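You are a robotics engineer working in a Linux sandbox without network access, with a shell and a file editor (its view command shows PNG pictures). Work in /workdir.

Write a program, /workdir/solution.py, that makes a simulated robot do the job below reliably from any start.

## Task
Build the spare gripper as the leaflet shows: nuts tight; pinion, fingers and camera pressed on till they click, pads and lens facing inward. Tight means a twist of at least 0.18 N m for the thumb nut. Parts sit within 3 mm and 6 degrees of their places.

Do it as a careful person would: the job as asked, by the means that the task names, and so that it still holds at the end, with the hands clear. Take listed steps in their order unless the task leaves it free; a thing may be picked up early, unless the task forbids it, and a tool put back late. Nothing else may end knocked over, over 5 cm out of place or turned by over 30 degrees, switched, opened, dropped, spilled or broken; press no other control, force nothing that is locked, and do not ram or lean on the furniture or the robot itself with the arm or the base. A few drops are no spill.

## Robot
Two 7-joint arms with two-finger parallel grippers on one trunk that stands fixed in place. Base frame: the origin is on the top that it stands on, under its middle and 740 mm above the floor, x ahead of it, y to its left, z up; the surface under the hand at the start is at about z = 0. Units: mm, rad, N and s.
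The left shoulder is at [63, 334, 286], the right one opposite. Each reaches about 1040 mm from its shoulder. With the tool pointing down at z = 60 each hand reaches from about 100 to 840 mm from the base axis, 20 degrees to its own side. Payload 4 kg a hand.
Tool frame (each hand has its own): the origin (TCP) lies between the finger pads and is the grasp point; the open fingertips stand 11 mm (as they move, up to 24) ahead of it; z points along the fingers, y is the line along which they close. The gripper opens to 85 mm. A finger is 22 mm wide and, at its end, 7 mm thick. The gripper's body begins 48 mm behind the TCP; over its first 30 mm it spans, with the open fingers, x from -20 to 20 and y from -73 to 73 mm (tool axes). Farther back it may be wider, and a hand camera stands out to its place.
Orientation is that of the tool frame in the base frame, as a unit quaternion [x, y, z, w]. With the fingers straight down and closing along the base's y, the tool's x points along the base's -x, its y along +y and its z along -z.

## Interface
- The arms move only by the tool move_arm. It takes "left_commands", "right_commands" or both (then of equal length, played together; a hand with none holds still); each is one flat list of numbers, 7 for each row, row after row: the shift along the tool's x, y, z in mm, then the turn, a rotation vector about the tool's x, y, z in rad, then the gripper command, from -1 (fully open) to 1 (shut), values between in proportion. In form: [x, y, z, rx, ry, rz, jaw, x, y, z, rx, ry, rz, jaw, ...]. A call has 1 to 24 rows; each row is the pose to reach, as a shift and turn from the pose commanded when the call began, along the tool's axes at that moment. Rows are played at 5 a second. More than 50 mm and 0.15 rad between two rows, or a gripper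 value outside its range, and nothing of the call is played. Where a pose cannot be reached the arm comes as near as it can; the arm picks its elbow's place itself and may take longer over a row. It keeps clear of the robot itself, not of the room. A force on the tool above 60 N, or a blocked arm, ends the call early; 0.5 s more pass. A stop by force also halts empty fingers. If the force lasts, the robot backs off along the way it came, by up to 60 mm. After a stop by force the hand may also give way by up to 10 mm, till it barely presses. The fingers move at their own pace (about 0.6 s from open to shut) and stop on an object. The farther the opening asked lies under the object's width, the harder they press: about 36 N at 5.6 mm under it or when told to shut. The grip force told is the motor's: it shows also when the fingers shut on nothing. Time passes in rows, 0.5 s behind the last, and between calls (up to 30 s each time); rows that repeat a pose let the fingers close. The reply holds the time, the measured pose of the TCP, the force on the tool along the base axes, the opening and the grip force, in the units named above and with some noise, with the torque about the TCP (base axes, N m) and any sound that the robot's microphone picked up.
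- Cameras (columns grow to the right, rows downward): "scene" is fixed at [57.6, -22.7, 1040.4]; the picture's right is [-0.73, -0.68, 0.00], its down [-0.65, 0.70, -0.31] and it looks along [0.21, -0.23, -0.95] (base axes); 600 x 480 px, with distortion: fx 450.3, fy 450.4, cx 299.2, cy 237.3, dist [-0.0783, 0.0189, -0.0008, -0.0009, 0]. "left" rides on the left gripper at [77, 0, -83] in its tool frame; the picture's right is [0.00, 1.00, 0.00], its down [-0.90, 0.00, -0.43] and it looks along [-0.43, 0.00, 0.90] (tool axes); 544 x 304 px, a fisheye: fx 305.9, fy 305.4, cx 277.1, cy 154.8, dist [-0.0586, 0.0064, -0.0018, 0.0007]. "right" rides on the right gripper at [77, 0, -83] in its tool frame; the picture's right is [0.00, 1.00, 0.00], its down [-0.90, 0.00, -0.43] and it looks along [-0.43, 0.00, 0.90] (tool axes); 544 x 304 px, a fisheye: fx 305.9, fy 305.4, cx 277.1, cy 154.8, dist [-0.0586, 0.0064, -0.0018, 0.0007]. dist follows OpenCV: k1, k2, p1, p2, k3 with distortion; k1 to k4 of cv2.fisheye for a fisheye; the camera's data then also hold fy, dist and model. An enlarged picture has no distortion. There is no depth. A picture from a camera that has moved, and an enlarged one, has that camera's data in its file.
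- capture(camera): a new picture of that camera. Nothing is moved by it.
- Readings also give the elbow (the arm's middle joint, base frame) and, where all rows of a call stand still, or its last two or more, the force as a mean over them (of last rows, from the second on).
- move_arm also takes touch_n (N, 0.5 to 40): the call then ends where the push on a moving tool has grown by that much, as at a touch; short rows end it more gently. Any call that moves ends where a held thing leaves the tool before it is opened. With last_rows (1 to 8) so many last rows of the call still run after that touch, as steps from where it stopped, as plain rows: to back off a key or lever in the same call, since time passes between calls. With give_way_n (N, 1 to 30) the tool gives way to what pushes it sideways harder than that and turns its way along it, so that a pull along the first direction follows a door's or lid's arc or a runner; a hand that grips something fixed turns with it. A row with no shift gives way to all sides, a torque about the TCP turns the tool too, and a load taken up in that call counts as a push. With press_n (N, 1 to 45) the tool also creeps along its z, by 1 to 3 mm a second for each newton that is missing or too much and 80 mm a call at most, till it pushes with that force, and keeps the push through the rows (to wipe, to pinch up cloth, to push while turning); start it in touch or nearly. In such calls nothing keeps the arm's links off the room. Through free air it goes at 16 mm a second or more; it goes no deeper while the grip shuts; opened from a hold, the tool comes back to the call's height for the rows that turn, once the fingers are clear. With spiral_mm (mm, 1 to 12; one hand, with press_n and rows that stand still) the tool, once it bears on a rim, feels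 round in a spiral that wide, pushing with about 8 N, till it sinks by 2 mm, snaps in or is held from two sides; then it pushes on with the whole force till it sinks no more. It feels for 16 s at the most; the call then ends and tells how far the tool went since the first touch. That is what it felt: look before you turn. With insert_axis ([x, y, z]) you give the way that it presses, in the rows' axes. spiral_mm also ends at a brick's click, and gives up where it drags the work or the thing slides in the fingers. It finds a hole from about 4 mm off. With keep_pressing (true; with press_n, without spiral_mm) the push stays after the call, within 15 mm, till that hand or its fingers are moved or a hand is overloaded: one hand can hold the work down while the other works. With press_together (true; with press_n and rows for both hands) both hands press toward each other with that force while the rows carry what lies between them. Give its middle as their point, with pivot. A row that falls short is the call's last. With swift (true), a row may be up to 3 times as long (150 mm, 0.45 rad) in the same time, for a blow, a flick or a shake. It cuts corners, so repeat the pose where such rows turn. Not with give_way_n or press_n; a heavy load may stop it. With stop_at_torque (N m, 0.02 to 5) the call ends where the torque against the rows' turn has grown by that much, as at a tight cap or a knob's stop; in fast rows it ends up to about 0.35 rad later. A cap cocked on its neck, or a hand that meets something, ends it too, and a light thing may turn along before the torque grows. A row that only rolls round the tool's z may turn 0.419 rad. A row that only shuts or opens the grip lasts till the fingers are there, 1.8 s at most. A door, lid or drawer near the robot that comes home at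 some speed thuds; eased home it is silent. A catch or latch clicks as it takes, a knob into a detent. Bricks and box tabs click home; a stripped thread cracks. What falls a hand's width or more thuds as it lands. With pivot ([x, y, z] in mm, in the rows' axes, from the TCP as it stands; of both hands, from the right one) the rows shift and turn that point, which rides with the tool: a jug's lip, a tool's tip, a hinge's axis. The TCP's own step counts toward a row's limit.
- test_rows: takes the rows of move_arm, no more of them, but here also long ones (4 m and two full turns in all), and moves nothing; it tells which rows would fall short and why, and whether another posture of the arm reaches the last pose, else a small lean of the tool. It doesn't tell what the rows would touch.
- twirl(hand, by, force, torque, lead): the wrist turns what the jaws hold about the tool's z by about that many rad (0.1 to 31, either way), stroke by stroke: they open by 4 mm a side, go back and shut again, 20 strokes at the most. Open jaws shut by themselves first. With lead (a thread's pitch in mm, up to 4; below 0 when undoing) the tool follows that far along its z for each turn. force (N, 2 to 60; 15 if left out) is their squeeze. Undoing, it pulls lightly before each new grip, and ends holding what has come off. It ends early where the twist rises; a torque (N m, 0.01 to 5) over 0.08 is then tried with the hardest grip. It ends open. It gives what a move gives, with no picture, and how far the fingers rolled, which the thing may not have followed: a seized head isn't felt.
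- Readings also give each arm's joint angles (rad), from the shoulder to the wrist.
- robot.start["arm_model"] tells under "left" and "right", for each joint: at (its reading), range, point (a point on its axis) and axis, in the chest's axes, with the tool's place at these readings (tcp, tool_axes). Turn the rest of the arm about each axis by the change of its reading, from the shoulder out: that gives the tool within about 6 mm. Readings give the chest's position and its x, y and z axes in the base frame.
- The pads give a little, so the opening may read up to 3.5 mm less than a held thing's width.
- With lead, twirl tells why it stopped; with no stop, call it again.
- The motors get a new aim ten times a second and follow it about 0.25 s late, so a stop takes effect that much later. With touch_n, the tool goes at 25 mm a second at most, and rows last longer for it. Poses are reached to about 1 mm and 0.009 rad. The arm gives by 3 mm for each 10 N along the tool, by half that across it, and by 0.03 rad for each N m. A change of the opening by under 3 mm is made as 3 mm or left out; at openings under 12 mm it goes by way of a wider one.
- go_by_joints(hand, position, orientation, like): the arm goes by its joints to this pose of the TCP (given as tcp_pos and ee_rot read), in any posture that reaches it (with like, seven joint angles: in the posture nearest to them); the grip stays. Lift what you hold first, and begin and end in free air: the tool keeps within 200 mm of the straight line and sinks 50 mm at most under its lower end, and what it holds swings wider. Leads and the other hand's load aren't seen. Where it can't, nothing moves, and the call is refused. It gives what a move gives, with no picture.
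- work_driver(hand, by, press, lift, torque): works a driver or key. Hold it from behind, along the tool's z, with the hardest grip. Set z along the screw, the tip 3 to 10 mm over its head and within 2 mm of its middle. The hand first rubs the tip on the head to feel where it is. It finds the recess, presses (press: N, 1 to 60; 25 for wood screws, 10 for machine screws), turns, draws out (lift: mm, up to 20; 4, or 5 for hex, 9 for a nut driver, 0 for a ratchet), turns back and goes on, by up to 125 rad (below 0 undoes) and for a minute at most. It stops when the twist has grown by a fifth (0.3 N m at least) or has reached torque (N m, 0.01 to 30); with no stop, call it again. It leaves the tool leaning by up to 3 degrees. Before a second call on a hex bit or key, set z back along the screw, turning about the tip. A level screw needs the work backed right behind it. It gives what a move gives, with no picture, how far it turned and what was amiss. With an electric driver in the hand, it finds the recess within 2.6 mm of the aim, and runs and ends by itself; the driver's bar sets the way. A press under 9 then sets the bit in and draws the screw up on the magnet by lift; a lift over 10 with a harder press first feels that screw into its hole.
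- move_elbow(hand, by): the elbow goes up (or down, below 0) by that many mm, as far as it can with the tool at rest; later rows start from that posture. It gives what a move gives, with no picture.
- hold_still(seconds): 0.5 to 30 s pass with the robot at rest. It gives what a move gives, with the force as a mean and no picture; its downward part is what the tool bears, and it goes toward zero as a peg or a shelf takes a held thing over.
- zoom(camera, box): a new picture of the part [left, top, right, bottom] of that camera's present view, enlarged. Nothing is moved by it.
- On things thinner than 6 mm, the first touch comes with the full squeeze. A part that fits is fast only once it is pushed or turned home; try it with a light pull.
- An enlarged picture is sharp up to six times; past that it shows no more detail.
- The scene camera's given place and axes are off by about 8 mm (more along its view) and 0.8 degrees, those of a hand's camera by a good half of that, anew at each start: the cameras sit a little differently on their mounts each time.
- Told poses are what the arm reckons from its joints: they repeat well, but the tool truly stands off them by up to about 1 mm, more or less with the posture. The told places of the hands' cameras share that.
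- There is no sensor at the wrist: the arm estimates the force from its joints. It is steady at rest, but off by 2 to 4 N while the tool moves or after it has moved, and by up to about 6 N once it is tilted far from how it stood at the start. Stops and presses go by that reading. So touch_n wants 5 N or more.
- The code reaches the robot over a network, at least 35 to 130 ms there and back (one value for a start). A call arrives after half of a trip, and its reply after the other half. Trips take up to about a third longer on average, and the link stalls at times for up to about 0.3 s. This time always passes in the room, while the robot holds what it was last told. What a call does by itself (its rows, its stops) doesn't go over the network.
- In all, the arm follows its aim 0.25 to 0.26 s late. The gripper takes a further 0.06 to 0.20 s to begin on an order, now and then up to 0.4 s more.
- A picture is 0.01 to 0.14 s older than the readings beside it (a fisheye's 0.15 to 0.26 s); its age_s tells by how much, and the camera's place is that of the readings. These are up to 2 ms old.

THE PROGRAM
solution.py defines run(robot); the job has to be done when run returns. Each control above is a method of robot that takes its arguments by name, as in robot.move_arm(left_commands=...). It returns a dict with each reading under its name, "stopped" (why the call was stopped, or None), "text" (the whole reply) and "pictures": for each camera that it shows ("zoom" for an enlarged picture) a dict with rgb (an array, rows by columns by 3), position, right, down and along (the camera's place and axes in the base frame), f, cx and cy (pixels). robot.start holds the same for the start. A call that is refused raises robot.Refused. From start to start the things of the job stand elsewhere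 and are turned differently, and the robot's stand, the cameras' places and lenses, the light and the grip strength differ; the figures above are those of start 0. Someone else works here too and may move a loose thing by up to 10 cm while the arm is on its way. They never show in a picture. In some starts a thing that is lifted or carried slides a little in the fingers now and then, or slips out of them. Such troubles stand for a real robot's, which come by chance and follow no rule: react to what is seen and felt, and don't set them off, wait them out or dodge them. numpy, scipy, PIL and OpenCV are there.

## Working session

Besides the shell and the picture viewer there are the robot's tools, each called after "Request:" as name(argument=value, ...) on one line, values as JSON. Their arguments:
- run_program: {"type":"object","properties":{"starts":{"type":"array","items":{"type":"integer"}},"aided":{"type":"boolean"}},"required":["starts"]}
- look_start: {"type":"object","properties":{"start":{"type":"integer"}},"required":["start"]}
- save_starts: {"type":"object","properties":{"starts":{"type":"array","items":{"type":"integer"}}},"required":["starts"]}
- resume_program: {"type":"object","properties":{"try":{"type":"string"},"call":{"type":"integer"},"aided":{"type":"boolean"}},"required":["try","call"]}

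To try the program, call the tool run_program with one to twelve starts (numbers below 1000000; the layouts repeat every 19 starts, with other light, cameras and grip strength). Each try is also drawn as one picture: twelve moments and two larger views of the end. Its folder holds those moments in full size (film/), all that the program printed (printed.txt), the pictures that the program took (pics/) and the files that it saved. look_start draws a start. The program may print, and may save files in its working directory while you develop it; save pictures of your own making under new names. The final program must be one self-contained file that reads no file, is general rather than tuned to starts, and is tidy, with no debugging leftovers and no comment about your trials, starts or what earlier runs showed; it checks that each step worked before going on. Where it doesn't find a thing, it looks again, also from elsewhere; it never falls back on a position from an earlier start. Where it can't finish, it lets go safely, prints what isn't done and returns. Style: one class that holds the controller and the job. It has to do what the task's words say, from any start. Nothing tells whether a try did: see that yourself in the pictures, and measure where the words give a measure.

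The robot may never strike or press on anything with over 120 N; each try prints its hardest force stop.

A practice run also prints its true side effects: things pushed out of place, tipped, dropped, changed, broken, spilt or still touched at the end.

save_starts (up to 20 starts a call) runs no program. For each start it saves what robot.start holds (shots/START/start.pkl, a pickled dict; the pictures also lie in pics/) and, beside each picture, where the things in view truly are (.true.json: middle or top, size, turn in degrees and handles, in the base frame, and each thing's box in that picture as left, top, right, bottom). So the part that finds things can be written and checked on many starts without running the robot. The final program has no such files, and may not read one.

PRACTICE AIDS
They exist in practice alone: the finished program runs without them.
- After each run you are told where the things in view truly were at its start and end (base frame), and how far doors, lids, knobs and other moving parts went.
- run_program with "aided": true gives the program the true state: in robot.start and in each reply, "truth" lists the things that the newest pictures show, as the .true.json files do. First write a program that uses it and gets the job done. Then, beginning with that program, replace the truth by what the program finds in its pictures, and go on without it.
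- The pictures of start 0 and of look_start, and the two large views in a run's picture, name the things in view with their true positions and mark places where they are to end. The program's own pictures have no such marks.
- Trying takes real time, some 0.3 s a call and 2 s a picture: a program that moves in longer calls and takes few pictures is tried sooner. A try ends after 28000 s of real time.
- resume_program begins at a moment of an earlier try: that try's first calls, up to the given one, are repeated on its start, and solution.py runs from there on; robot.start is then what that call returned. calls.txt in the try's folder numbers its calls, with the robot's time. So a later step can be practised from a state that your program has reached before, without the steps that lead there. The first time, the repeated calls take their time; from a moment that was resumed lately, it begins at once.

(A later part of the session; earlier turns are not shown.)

```bash
cd /workdir; wc -l src/*.py; cat src/f_work.py
```

```text
   168 src/a_geom.py
   205 src/b_models.py
   237 src/c_vision.py
   272 src/cc_find.py
   114 src/d_arm.py
   522 src/e_job.py
   208 src/ef_look.py
   461 src/f_work.py
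  2187 total
    # ------------------------------------------------------------ measuring

    def sight_housing(self, views):
        """Takes the housing, with all that is fitted to it, to be where these pictures show it."""
        fit = self.refine(self.housing, self.site, views, [1, 1, 0.7, 0.1, 0.1, 0.3], (3, 2, 1, 0.7, 0.5))
        change = (fit.T if fit.share > 0.5 and gap(fit.T, self.site)[0] < 4 else self.site) @ inverse(self.housing.T)
        for thing in [self.housing, *self.placed.values()]:
            thing.T = change @ thing.T

    def measure_load(self):
        """Measures how the part lies between the jaws; tells whether it was made out there."""
        kind, grip = self.load.part.kind, self.load.grip
        points = np.r_[apply(inverse(grip), kind.form.corners), box(-15, 15, 0, 0, 10, 40)]
        view = self.shoot(apply(self.tool(), points), 20)
        fit = fit_grip(kind, view, grip, 0.3)
        if fit.share < 0.8:
            slid = find_grip(kind, view, grip)
            fit = slid if slid.share > fit.share + 0.12 and merit(slid) > merit(fit) + 5 else fit
        if fit.share > 0.5:
            self.load.grip = fit.grip
        return fit.share > 0.5

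    def seat_of(self, step):
        return (self.placed[step.on] if step.on else self.housing).T @ step.seat

    def sight_base(self, step):
        """Measures the fitted part that a step builds on, if the camera sees enough of it."""
        base = self.placed[step.on]
        view = self.shoot(apply(base.T, crown(base.form, 12)), 25)
        tilt = 1.5 if base.kind is BRACKET else 0.02
        fit = self.refine(base, base.T, [view], [1, 1, 0.02, tilt, tilt, 0.5], (2, 1, 0.5, 0.3))
        if fit.share > 0.55:
            base.T = fit.T

    # ------------------------------------------------------------ taking and putting

    def grasp(self, part, plan):
        """Closes the jaws on a part, after a last look at it; gives the pose over it."""
        way, name = plan.take, part.kind.name
        self.hover(way, plan.grip.width + TAKE_SPREAD)
        self.glide([way.near] * 2)
        view = self.shoot(apply(part.T, part.form.corners), 20)
        fit = self.refine(part, part.T, [view], [1, 1, 0.15, 0.3, 0.3, 1], (3, 1.5, 0.8, 0.5, 0.3))
        in_view = fit.length > 30
        if in_view and fit.share < 0.5:
            self.failed.pop()
            self.forget(part)
            raise RuntimeError(f"the {name} is not where it was")
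        part.T = (fit.T if in_view else part.T) @ way.same
        goal = part.T @ plan.grip.T
        near, over = goal @ inverse(way.T) @ np.array([way.near, way.over])
        if not (self.glide(near) and self.glide([over, goal], 5, touch_n=10)):
            raise RuntimeError(f"the hand met something on its way down to the {name}")
        off = twist_of(inverse(goal) @ self.tool())[:3]
        self.set_jaws(0)
        if not -4 < self.width() - plan.grip.width < 2:
            raise RuntimeError(f"the jaws did not close on the {name} as planned")
        self.load = Record(part=part, grip=plan.grip.T @ shift(off[0], 0, off[2]), width=self.width())
        return over

    def take(self, part, plan):
        """Grips a part and lifts it."""
        over = self.grasp(part, plan)
        if not (self.glide(over, 5, touch_n=18) and self.glide(plan.take.hover, 12) and self.holding()):
            raise RuntimeError(f"the {part.kind.name} did not come up with the hand")
        if not self.measure_load():
            raise RuntimeError(f"the {part.kind.name} lies askew in the jaws")
        self.failed.pop()

    def slide(self, part, distance):
        """Moves a fitted part along the racks' guides."""
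        plan = self.transfer(part, part.T, part.T, TAKE_WEIGHT, {})
        if not plan:
            raise RuntimeError(f"no way to move the {part.kind.name}")
        self.grasp(part, plan)
        self.glide(shift(*distance * part.T[:3, 0]) @ self.aim[self.hand], 0.5, touch_n=15)
        self.let_go()

    def holding(self):
        return self.load is not None and abs(self.width() - self.load.width) < 2.5

    def let_go(self):
        """Opens the jaws and goes back up the way that the hand came down."""
        self.load.part.T = self.tool() @ inverse(self.load.grip)
        width, self.load = self.width(), None
        self.set_jaws(width + 1 + SPREAD)
        self.glide([shift(*LIFT * upward(self.tool())) @ self.aim[self.hand], self.way.hover])
        self.failed.pop()

    def line_up(self, target):
        """The tool's pose that sets the part in the jaws on a target; None if it has slid too far for that."""
        if not self.measure_load():
            return None
        part = self.load.part
        held = self.tool() @ inverse(self.load.grip)
        target = nearest_alike(part.kind, target, held)
        if len(part.kind.alike) > 4:
            target = target @ turn(Z, heading(inverse(target) @ held))
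        goal = target @ self.load.grip
        things = self.things() + self.floors
        room = min(self.hand_room(goal, self.load.width + spread, things) for spread in (0, SPREAD))
        return goal if room > -1 and gap(goal, self.tool())[1] < 30 and self.reachable(self.line(goal, 25)) else None

    def height_over(self, goal):
        return self.tool()[2, 3] - goal[2, 3]

    def press(self, force, seconds, move=np.zeros(3), **options):
        """Pushes straight down, standing still or through a level shift."""
        start = self.aim[self.hand]
        self.play([shift(*share * move) @ start for share in np.linspace(0, 1, round(5 * seconds))], press_n=force,
                  insert_axis=(-start[2, :3]).tolist(), **options)

    def lower(self, goal, entry):
        """Lowers the tool with care to a little under a pose, or till it touches."""
        if not self.glide(shift(z=entry + 4) @ goal, 15):
            raise RuntimeError("the hand met something on its way down")
        self.glide(shift(z=-2.5) @ goal, 4, touch_n=6)

    def set_down(self, way, target):
        """Lowers the part in the jaws till it touches the bench, and leaves it there."""
        self.hover(way)
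        self.settle()
        goal = self.line_up(target)
        goal, entry = (way.T, 25) if goal is None else (goal, 8)
        self.lower(goal, entry)
        if self.height_over(goal) > entry or not self.holding():
            raise RuntimeError("the spot for setting down is not free")
        self.let_go()

    def insert(self, step, way):
        """Guides the part in the jaws into its seat, feeling for the opening if need be, and lets go."""
        self.hover(way)
        for _ in range(3):
            self.settle()
            self.sight_housing([self.shoot()])
            if step.on:
                self.sight_base(step)
            goal = self.line_up(shift(z=step.thread) @ self.seat_of(step))
            if goal is None:
                raise RuntimeError(f"the {step.kind.name} has slid too far in the jaws")
            self.lower(goal, step.entry)
            for height, options in ((2.5, {}), (step.caught, {"spiral_mm": 2.5})):
                if self.height_over(goal) > height and self.holding():
                    self.press(8, 1.6, **options)
            if not self.holding():
                raise RuntimeError(f"the {step.kind.name} slipped out of the jaws")
            if self.height_over(goal) <= step.caught:
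                return self.let_go()
            self.glide([shift(z=step.entry + 4) @ goal, way.hover], 10)
            self.swing(self.hand, self.joints(), way.hover)
        raise RuntimeError(f"the {step.kind.name} does not go in")

    def push(self, part, step):
        """Presses on a part with the shut fingertips, harder each time, till it clicks."""
        part.T = nearest_alike(part.kind, part.T, self.seat_of(step))
        top, things, found = apply(part.T, step.button or part.kind.top), self.things(), []
        top[2] += max(self.seat_of(step)[2, 3] - part.T[2, 3], 0)
        for pitch in (0, 10, 20, 30, 40):
            for hand, yaw, side in itertools.product(HANDS, range(0, 360, 30), (1, -1) if pitch else (0,)):
                T = shift(*top + 3 * Z) @ turn(Z, yaw) @ OVER @ turn(Y, side * pitch) @ shift(8 * side, 0, -tip(0))
                way = self.access(hand, T, 0, 0, things)
                if way:
                    found.append((pitch / 10 + (way.costs + self.effort(hand, way.q)).min(), way))
            if found and min(cost for cost, _ in found) < pitch / 10 + 2.5:
                break
        if not found:
            raise RuntimeError(f"no way to press on the {part.kind.name}")
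        way = min(found, key=lambda pair: pair[0])[1]
        self.hover(way, 0)
        self.lower(shift(z=-5) @ way.T, 5)
        for force in (14, 22, 32, 44) if step.button else (12,):
            self.press(force, 1.2)
            if self.clicked:
                break
        self.glide(way.hover)
        self.set_jaws(OPEN)
        self.failed.pop()

    # ------------------------------------------------------------ parts that lie too cramped to be gripped

    def shoves(self, part):
        """Level shifts for which a part has room, first those that bring it to the most open place."""
        things, found = self.things(part) + self.stand, []
        middle = apply(part.T, part.form.middle) * [1, 1, 0]
        least = apart(part.form, part.T, things + self.floors, 0.1) - 1
        for azimuth in range(0, 360, 15):
            for length in range(10, 81, 10):
                move = apply(turn(Z, heading(self.site) + azimuth), length * X)
                if apart(part.form, shift(*move) @ part.T, things + self.floors, 0.1) < least:
                    break
                rooms = np.min([clearance(thing.form, thing.T, middle + move + FUNNEL, 15) for thing in things], 0)
                rim = inset(TABLE, *apply(inverse(self.site), middle + move)[:2])
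                if length % 30 == 20:
                    worth = np.clip(rooms / 15, 0, 1).mean() + min(rim, 150) / 200 + 0.01 * self.chance.normal()
                    found.append((worth, move))
        return [move for _, move in sorted(found, key=lambda pair: -pair[0])]

    def way_to_shove(self, part, move, on_top):
        """A way down to where the shut fingertips stand behind a part or over its top, to shift it; or None."""
        beads, ahead, hand_form = apply(part.T, part.form.beads), unit(move), hand_shape(0)
        middle, others, found = beads.mean(0), self.things(part), []
        lane = beads[np.abs((beads - middle) @ np.cross(Z, ahead)) < 12]
        rear, (bottom, top) = middle + ahead * (((lane - middle) @ ahead).min() - 4), np.sort(lane[:, 2])[[0, -1]]
        heights = [z for z in (2, MAT_TOP + 2) if bottom - 12 < z < top - 3] or [bottom + 2]
        if on_top:
            crest = lane[np.abs((lane - middle) @ ahead) < 8, 2].max()
            heights = [crest + 3] if crest - bottom < 1.2 * np.ptp(lane @ ahead) else []
        for tilt in (0, 20, 38, 54):
            for side, yaw, height in itertools.product(range(0, 360 if tilt else 1, 45), range(0, 360, 45), heights):
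                R = aligning(X, ahead) @ turn(apply(turn(Z, side), X), tilt) @ turn(Z, yaw) @ OVER
                pads = apply(R, hand_form.beads)
                low = pads[pads[:, 2] < pads[:, 2].min() + (0.5 if on_top else top - height)]
                spot = (middle if on_top else rear - ahead * ((low - low.mean(0)) @ ahead).max()) - low.mean(0)
                T = shift(*spot[:2], height - low[:, 2].min()) @ R
                track = [shift(*share * move) @ T for share in np.linspace(1, 0, 6)]
                if all(apart(hand_form, P, self.floors, 1) > 0.3 and self.hand_room(P, 0, others) > 1 for P in track):
                    for hand in HANDS:
                        q = postures(self.arms[hand], track[0])
                        if len(q) and self.room(hand, q, others, whole=False).max() > 8:
                            found.append(self.access(hand, T, 0, 0, self.things(), slants=(0, 35, -35)))
            if any(found):
                return min(filter(None, found), key=lambda way: way.cost)
        return None

    def shove(self, part):
        """Pushes or draws a part toward more open room with the shut fingertips; tells whether there was a way to."""
        for move, on_top in itertools.product(self.shoves(part), (False, True)):
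            way = self.way_to_shove(part, move, on_top)
            if way:
                self.hover(way, 0)
                if not (self.glide(way.near) and self.glide([way.over, way.T], 5, touch_n=10)):
                    raise RuntimeError(f"the hand met something near the {part.kind.name}")
                if on_top:
                    self.glide(shift(z=-5) @ way.T, 3, touch_n=6)
                    self.press(6, 0.8)
                    self.press(6, 4.8, move)
                else:
                    self.glide(shift(*move) @ way.T, 3, touch_n=10)
                part.T = shift(*(self.tool() - way.T)[:2, 3]) @ part.T
                self.glide([shift(z=6 * on_top) @ self.aim[self.hand], way.T, way.over, way.hover], 15)
                self.set_jaws(OPEN)
                return True
        return False

    # ------------------------------------------------------------ nuts

    def plan_strokes(self, nut, seat):
        """The way down to a nut from which the hand can turn it farthest, and that turn to either side."""
        things, best = self.things(nut), Record(cost=np.inf)
        for pitch, side, hand in itertools.product((0, 12, 18, 24, 30, 36), (1, -1), HANDS):
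            if pitch / 12 > best.cost or side < 0 == pitch:
                continue
            depth = 6.5 - 7 * np.sin(np.radians(pitch))
            grip = shift(z=9) @ OVER @ turn(Y, side * pitch) @ shift(z=depth - tip(25))
            poses = [seat @ turn(Z, yaw) @ grip for yaw in range(0, 360, 15)]
            rings = []
            for T in poses:
                q = postures(self.arms[hand], T)
                free = len(q) and self.hand_room(T, 25 + SPREAD, things) > 0.5
                rings.append(q[self.room(hand, q, things, whole=False) > 15] if free else q[:0])
            for k, T in enumerate(poses):
                way = len(rings[k]) and self.access(hand, T, 25, SPREAD, things)
                if way:
                    start = way.q[way.costs.argmin()]
                    way.q, way.costs = way.q[[way.costs.argmin()]], np.array([way.cost])
                    sweep = 15 * min(chain(start, [rings[(k + s * n) % 24] for n in range(7)]) - 1 for s in (1, -1))
                    cost = pitch / 12 + 150 / max(sweep, 1e-3) + way.cost / 2 + 0.7 * (hand != self.hand)
                    if sweep >= 15 and cost < best.cost:
                        best = Record(cost=cost, way=way, sweep=min(sweep, 85))
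        if best.cost == np.inf:
            raise RuntimeError("no room to turn the nut")
        return best.way, best.sweep

    def tighten(self, nut, step):
        """Runs a nut down its stud stroke by stroke, till it keeps standing against the hardest grip."""
        way, sweep = self.plan_strokes(nut, self.seat_of(step))
        before = self.housing.T
        self.hover(way, 25 + SPREAD)
        self.sight_housing([self.shoot()])
        middle = shift(z=0.8) @ self.housing.T @ inverse(before) @ way.T
        axis = shift(*self.seat_of(step)[:3, 3])

        def arc(first, last):
            angles = np.linspace(first, last, 2 + int(abs(last - first) / 8))[1:]
            return [axis @ shift(z=a / 200) @ turn(Z, a) @ inverse(axis) @ middle for a in angles]

        if not (self.glide(shift(z=24) @ middle) and self.glide(middle, 5, touch_n=10)):
            raise RuntimeError("the hand met something on its way down to the nut")
        while not (self.reachable(arc(0, sweep)) and self.reachable(arc(0, -sweep))):
            sweep -= 15
            if sweep < 15:
                raise RuntimeError("the arm cannot turn the nut")
        at, turned, stood = 0.0, 0.0, 0
        while stood < 3:
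            if turned > 360 * (step.thread + 6):
                raise RuntimeError("the nut turns without getting tight")
            self.play(arc(at, sweep))
            self.set_jaws(0)
            if abs(self.width() - 25.5) > 2.5:
                raise RuntimeError("the nut is not between the jaws")
            at, widths = sweep, []
            for end in (20 - sweep, 10 - sweep, -sweep):
                stopped = not self.play(arc(at, end), stop_at_torque=TIGHT_TORQUE) and self.now["stopped"]
                at = heading(self.aim[self.hand] @ inverse(middle))
                widths.append(self.width())
                if stopped:
                    break
            stood = stood + 1 if stopped or np.ptp(widths) > 0.55 else max(stood - 1, 0)
            turned += sweep - at
            self.set_jaws(25 + SPREAD)
        self.play(arc(at, 0))
        self.glide(way.hover)
        self.failed.pop()

    # ------------------------------------------------------------ the job

    def place_of(self, step):
        """Where the leaflet wants a step's part to end."""
        return next((self.place_of(base) for base in STEPS if base.name == step.on), self.housing.T) @ step.seat

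    def check(self, part, step):
        """Measures a part from two sides: how far its middle is off its place; None if neither seen nor heard there."""
        self.set_jaws(OPEN)
        views, points = [], apply(self.seat_of(step), crown(part.form, 20))
        for _ in range(2):
            self.go_look(points, 250, views, (part,))
            self.settle()
            views.append(self.shoot(np.r_[points, apply(self.housing.T, HOUSING.corners)]))
        self.sight_housing(views)
        part.views, place = views, self.place_of(step)
        seat = nearest_alike(part.kind, self.seat_of(step), part.T)
        starts = [seat @ spin for spin in spins(part.kind)]
        starts += [seat @ shift(x) for x in (-4, 4) if part.kind.slides]
        fit = max((self.refine(part, shift(z=height) @ start, views, [2, 2, 3, 2, 2, 4], (3, 2, 1, 0.7, 0.5))
                   for height, start in itertools.product((0, 3, 6), starts)), key=merit)
        if any(merit(other) > 1.1 * max(merit(fit), 0) + 10 for other in self.flipped(part, fit.T, views)):
            return None
        T = nearest_alike(part.kind, fit.T, place)
        off = apply(inverse(place) @ T, part.form.middle) - part.form.middle
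        if fit.share < 0.5 or np.hypot(off[0] * (not part.kind.slides), off[1]) > 3 or off[2] < -LOOSE:
            return np.zeros(3) if self.clicked else None
        part.T = T
        return off * [1, 1, not self.clicked]

    def fit_part(self, step):
        """Takes a part of the step's kind to its seat."""
        for _ in range(5):
            part = self.locate(step.kind)
            part.tries += 1
            plan = self.plan(part, shift(z=step.thread) @ self.seat_of(step))
            if not plan and self.shove(part):
                continue
            if not plan:
                for other in [*self.parts, part]:
                    if gap(other.T, part.T)[0] < 150 and not among(other, self.placed.values()):
                        self.forget(other)
                raise RuntimeError(f"no way to grip the {step.kind.name}")
            self.take(part, plan)
            if gap(plan.target, self.seat_of(step))[0] < 15:
                self.clicked = False
                self.insert(step, plan.put)
                return part
            part.regrips += 1
            self.set_down(plan.put, plan.target)
            part.tries -= 1.01
        raise RuntimeError(f"the {step.kind.name} cannot be gripped the right way")

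    def do(self, step):
        """Carries out a step of the leaflet, or goes on with it if its part already stands on its seat."""
        off = self.check(self.begun, step) if self.begun else None
        if off is None:
            self.begun = None
            self.begun, off = self.fit_part(step), np.zeros(3)
        part = self.begun
        if step.thread:
            self.tighten(part, step)
        elif step.button and not self.clicked or off[2] > LOOSE:
            self.push(part, step)
        off = self.check(part, step)
        for _ in range(3):
            if off is not None and part.kind.slides and abs(off[0]) > 2 and off[2] < LOOSE:
                self.slide(part, -off[0])
                off = self.check(part, step)
        if off is None or np.abs(off).max() > LOOSE or step.button and not self.clicked:
            self.misfits += 1
            if self.misfits % 2 == 0 and not (self.clicked or step.thread):
                self.begun = None
            raise RuntimeError(f"the {step.name} does not sit in its place")
        place = self.place_of(step)
        part.T = place @ shift(*off[:2]) @ turn(Z, heading(inverse(place) @ part.T))
        self.placed[step.name], self.begun, self.misfits = part, None, 0

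    def back_off(self):
        """After a mishap: lifts the hand clear, and sets down what it still holds."""
        self.settle()
        self.aim[self.hand] = self.tool()
        if self.load and not self.holding():
            self.forget(self.load.part)
            self.load, self.lost_at = None, self.tool()[:3, 3] * [1, 1, 0]
        if not self.load:
            self.set_jaws(max(self.width() + SPREAD, 25))
        if self.way and self.height_over(self.way.hover) < -10:
            self.glide([shift(*LIFT * upward(self.tool())) @ self.tool(), self.way.hover], 10)
        for _ in range(4):
            if self.room(self.hand, self.joints()[None], self.things(), self.load)[0] < MARGIN:
                self.glide(shift(*25 * upward(self.tool())) @ self.aim[self.hand], 10)
        if self.load:
            self.put_aside()

    def put_aside(self):
        """Sets the part in the jaws down on a free spot: so that it rests, or else as it hangs from the hand."""
        part, grip = self.load.part, Record(T=self.load.grip, width=self.load.width)
        hanging, spots = OVER @ inverse(grip.T), self.free_spots(part)
        hanging = shift(z=max(-apply(hanging, part.form.corners)[:, 2].min(), tip(grip.width) + 1)) @ hanging
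        for rest in [shift(z=drop) @ rest for rest in rests(part.kind.name) for drop in (0, 2)] + [hanging]:
            found = [(way.total + self.effort(self.hand, way.q).min(), way, T) for T in self.places(part, spots, rest)
                     for way in self.ways(self.hand, part, grip, T, False, TAKE_WEIGHT)]
            if found:
                return self.set_down(*min(found, key=lambda choice: choice[0])[1:])
        raise RuntimeError(f"no place to set the {part.kind.name} down")

    def get_ready(self):
        """Measures both cameras, and finds the kit and its parts."""
        if not self.rest:
            for hand in HANDS:
                self.calibrate(hand)
        if not self.parts:
            self.find_kit()
        self.lost_at = self.site[:3, 3]
        self.survey(KINDS.values(), self.lost_at)

    def withdraw(self):
        for hand in (self.hand, OTHER[self.hand]) if self.rest else ():
            self.park(hand)

    def attempt(self, name, action, *arguments):
        """Runs an action, anew after each mishap; tells whether it worked."""
        self.failed, self.shunned = [], []
        for _ in range(ATTEMPTS):
            try:
                if self.troubled:
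                    self.back_off()
                self.troubled = True
                action(*arguments)
                self.troubled = False
                return True
            except (RuntimeError, ValueError) as trouble:
                print(f"{name}: {trouble}")
        return False

    def build(self):
        """Does the whole job, and takes the hands clear."""
        if self.attempt("getting ready", self.get_ready):
            all(self.attempt(step.name, self.do, step) for step in STEPS)
        self.attempt("clearing the hands", self.withdraw)
        left = [step.name for step in STEPS if step.name not in self.placed]
        print("Not done: " + ", ".join(left) if left else "The gripper is built.")


def run(robot):
    GripperBuilder(robot).build()
```

```bash
cd /workdir; cat src/ef_look.py
```

```text
    # ------------------------------------------------------------ finding the bench and the parts

    def settle(self):
        self.call("hold_still", seconds=0.5)

    def refine(self, thing, T, views, slack, schedule):
        """A thing's pose as pictures show it, with the share of its edges that they bear out."""
        blinds = self.blinds(thing)
        if self.load:
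            blinds.append((self.load.part.form, self.tool() @ inverse(self.load.grip)))
        return fit_pose(thing.kind.look if hasattr(thing, "kind") else thing.form, T, views, slack, schedule, blinds)

    def flipped(self, part, T, views):
        """Fits of a part in the poses that may be mistaken for this one."""
        return [self.refine(part, T @ flip, views, [4, 4, 4, 6, 6, 6], (2, 1, 0.7, 0.4)) for flip in part.kind.flips]

    def unsunk(self, kind, fit):
        """A fit, with less trust in it the deeper it puts a part into the bench or into what is built."""
        beads, solid = apply(fit.T, kind.form.beads), [self.housing, *self.placed.values(), *self.floors]
        depth = -min(clearance(thing.form, thing.T, beads, 1).min() for thing in solid)
        return Record(**{**vars(fit), "share": fit.share - 0.05 * max(depth - 2, 0)})

    def inspect(self, points, distance, without, views=(), count=2):
        """Adds pictures of some points, each from another side."""
        views = list(views)
        for _ in range(count):
            self.go_look(points, distance, views, without)
            self.settle()
            views.append(self.shoot(points, 25))
        return views

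    def lay_out(self, frame, keep_out, doubt=0.0):
        """Takes the bench to stand round a pose of the housing, with a space that the arms keep out of."""
        self.housing, self.site = Record(form=HOUSING, T=frame), frame
        self.floors = [Record(form=form, T=frame) for form in FLOORS]
        self.bounds = [Record(form=form, T=frame @ shift(-doubt, -doubt)) for form in WALLS]
        self.bounds.append(Record(form=shape([(keep_out, "unknown")]), T=frame))
        self.fixed = [self.housing] + [Record(form=form, T=frame) for form in FITTINGS + [RAILS]]

    def find_kit(self):
        """Finds the housing and the leaflet, at first from high above all that stands on the bench."""
        views = [make_view(picture) for picture in self.robot.start["pictures"].values()]
        close, everywhere = [], box(-1200, 600, -400, 600, 0, 265)
        for _ in range(5):
            self.lay_out(find_bench(views + close), everywhere, 45)
            self.choose_rests()
            self.go_look(apply(self.site, HOUSING.corners), 430, close, (self.housing,))
            self.settle()
            close.append(self.shoot())
            fit = find_housing(close[-1], self.site, self.blinds(self.housing))
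            if fit.share > 0.68:
                break
        else:
            raise RuntimeError("the housing was not found")
        self.lay_out(fit.T, box(-360, 380, 210, 560, 0, 270))
        views = []
        for _ in range(3):
            self.go_look(apply(self.site, slab(-150, 150, 250, 330, 0)), 430, views)
            self.settle()
            views.append(self.shoot())
            leaflet = find_leaflet(close + views, self.site)
            if leaflet.share > 0.62 and leaflet.length > 900:
                self.bounds.pop()
                self.fixed.append(Record(form=ROUND_LEAFLET, T=leaflet.T))
                break
        views = self.housing.views = []
        for side in (slab(-75, 75, 36, 46, 22), slab(-75, 75, -46, -36, 22)):
            self.go_look(apply(self.site, side + [[0, 0, 75]]), 300, views)
            self.settle()
            views.append(self.shoot(apply(self.site, HOUSING.corners), 25))
        fit = self.refine(self.housing, self.site, views, [3, 3, 2, 0.1, 0.1, 2], (4, 3, 2, 1, 0.6))
        self.site = self.housing.T = fit.T
        self.choose_rests()

    def lay_flat(self, view, without=()):
        """Masks all known things in a picture and takes the table's tone from the rest; gives its top view."""
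        limbs = [(LIMB, shift(*centre)) for hand, q in view.joints.items()
                 for centre in ball_centres(self.arms[hand], q[None])[0, :7 if hand == view.hand else None]]
        blinds = [(form, T) for form, T in self.blinds(*without) if form is not RAILS]
        view.mask, view.table = shadow_mask(view, view.blinds + limbs + blinds), self.table[view.hand]
        eye, ray = view.T[:3, 3], view.T[:3, :3] @ np.r_[(view.size / 2 - view.centre) / view.f, 1]
        centre, half = apply(inverse(self.site), eye - ray * eye[2] / ray[2]), min(eye[2] * 300 / view.f[0], 320)
        view.table = self.table[view.hand] = table_tone(top_view(view, self.site, centre, half, 4), view.table)
        if view.changed is not None:
            view.mask = shadow_mask(view, view.blinds + limbs)
        return top_view(view, self.site, centre, half, 2)

    def identify(self, kinds, views, near, spread, without=(), floors=()):
        """Fits of these kinds of part to what pictures show about a point, the likeliest first."""
        fits = []
        for view in views:
            self.lay_flat(view, without)
        for kind in kinds:
            for floor in floors or kind.floors:
                found = recognise(kind, views, self.site, np.r_[near[:2], floor], spread, self.blinds(*without))
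                fits += [Record(**vars(fit), kind=kind) for fit in found]
        return sorted(fits, key=merit, reverse=True)

    def loose(self, kind):
        return [part for part in self.parts if part.kind is kind and not among(part, self.placed.values())]

    def lacking(self, kinds):
        """Whether fewer parts of one of these kinds are known than the leaflet needs."""
        return any(sum(part.kind is kind for part in self.parts) < sum(step.kind is kind for step in STEPS)
                   for kind in kinds)

    def forget(self, part):
        self.parts = [other for other in self.parts if other is not part]
        self.lost_at = apply(part.T, part.form.middle)

    def enlist(self, fits):
        """Adds the likeliest of some fits to the known parts, if it is borne out and neither known nor disproved."""
        if fits and fits[0].share > FAIR_SHARE + 0.06:
            part = Record(kind=fits[0].kind, form=fits[0].kind.form, T=fits[0].T, regrips=0, tries=0)
            if not any(other.kind is part.kind and clash(part, other) for other in self.parts + self.phantoms):
                self.parts.append(part)

    def spot_parts(self, view):
        """Adds the parts that a wide picture shows and that aren't known yet; gives the points that it has shown."""
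        tried = []
        while True:
            top = self.lay_flat(view)
            patches = [patch for patch in blobs(top, 2) if self.lacking(patch.kinds)
                       and all(np.linalg.norm(patch.points.mean(0) - centre) > 12 for centre in tried)]
            if not patches:
                return top.points[ndimage.minimum_filter(within(view, project(view, top.points)), 15) & top.known]
            patch = max(patches, key=lambda patch: len(patch.points))
            tried.append(patch.points.mean(0))
            close = self.shoot(patch.points, 20)
            near = tried[-1] + (view.T[:3, 3] - tried[-1]) * 12 / view.T[2, 3]
            spread = 15 + np.linalg.norm(patch.points - tried[-1], axis=1).max() / 2
            self.enlist(self.identify(patch.kinds, [close], near, spread))

    def look_again(self, earlier, added):
        """Takes a picture of the housing anew, and marks what has changed in it but for the parts added since."""
        self.travel(earlier.hand, earlier.joints[earlier.hand], earlier.tool)
        self.set_jaws(OPEN)
        self.settle()
        view = self.shoot(*earlier.framing)
        view.changed = differences(view, earlier, gap(earlier.T, self.site @ shift(z=45))[0])
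        view.changed *= 1 - shadow_mask(view, [(part.form, part.T) for part in added])
        return view

    def search_housing(self, kind):
        """Looks for a missing part on the housing: where pictures of that differ from earlier ones."""
        placed, fits = list(self.placed.values()), []
        views = [self.look_again(earlier, placed) for earlier in self.housing.views]
        views += [self.look_again(earlier, []) for part in placed[-1:] for earlier in part.views]
        for view in views:
            eye, patches = view.T[:3, 3], [patch for patch in blobs(self.lay_flat(view), 2) if among(kind, patch.kinds)]
            spots = [first_hit([self.housing] + placed + self.floors, eye, patch.points.mean(0))
                     for patch in sorted(patches, key=lambda patch: -len(patch.points))]
            for spot in [spot for spot in spots if clearance(HOUSING, self.site, spot[None], 0)[0] < 25][:2]:
                seeds = self.identify([kind], [view], spot, 30, floors=[spot[2]])
                seeds += tumbled(kind, view, spot + unit(eye - spot) * min(kind.form.radius / 2, 20))
                fits += [self.unsunk(kind, fit_depth(kind, seed.T, eye, views, self.blinds())) for seed in seeds]
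        self.enlist(sorted(fits, key=merit, reverse=True))

    def survey(self, kinds, near):
        """Looks over the bench, beginning near a point, till all parts of these kinds are known."""
        x, y = np.mgrid[-900:551:25, -320:531:25].reshape(2, -1)
        cells = apply(self.site, np.c_[x, y, np.full(len(x), 8)])
        cells = cells[np.min([np.linalg.norm(cells - arm.shoulder, axis=1) for arm in self.arms.values()], 0) < 850]
        cells = cells[np.min([clearance(thing.form, thing.T, cells, 20) for thing in self.fixed + self.stand], 0) > 10]
        around = np.linalg.norm(cells[:, None] - cells, axis=2) < 150
        looks, views = np.zeros(len(cells)), []
        while self.lacking(kinds) and len(views) < 26:
            patch = around[(around @ (np.exp(-np.linalg.norm(cells - near, axis=1) / 200) * 0.08 ** looks)).argmax()]
            earlier = [view for view in views if within(view, project(view, cells[patch])).mean() > 0.6]
            self.go_look(cells[patch], 380, earlier)
            self.settle()
            views.append(self.shoot())
            seen = cKDTree(self.spot_parts(views[-1])).query(cells)[0] < 8
            looks += np.maximum(seen, 0.4 * patch)

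    def locate(self, kind):
        """A loose part of a kind, measured from two sides, or from more where its pose is in doubt."""
        self.phantoms, known = [], self.loose(kind)
        for _ in range(5):
            if self.lacking([kind]):
                self.search_housing(kind)
                self.survey([kind], self.lost_at)
            if not self.loose(kind):
                self.parts = list(self.placed.values())
                break
            part = min(self.loose(kind), key=lambda p: (apart(p.form, p.T, [self.housing], 20) > 15, p.tries))
            views, points = [], apply(part.T, part.form.corners)
            for count in (2, 1):
                views = self.inspect(points, 190 + part.form.radius, (part,), views, count)
                fits = self.identify([kind], views, points.mean(0), 25, (part,))
                fits.append(self.refine(part, part.T, views, [4, 4, 4, 6, 6, 6], (4, 3, 2, 1, 0.7, 0.4)))
                fits += self.flipped(part, max(fits, key=merit).T, views)
                fits = sorted((self.unsunk(kind, fit) for fit in fits), key=merit, reverse=True)
                best, *others = distinct(kind, fits, 20, 2)
                doubt = any(merit(fit) > 0.9 * merit(best) for fit in others)
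                if best.share < 0.55 or best.share > FAIR_SHARE + 0.04 and not doubt:
                    break
            if best.share > FAIR_SHARE:
                part.T = best.T
                self.parts = [other for other in self.parts
                              if other is part or among(other, self.placed.values()) or not clash(part, other)]
                return part
            lost_at = self.lost_at
            self.forget(part)
            if not among(part, known):
                self.phantoms.append(part)
                self.lost_at = lost_at
        raise RuntimeError(f"no {kind.name} was found")
```

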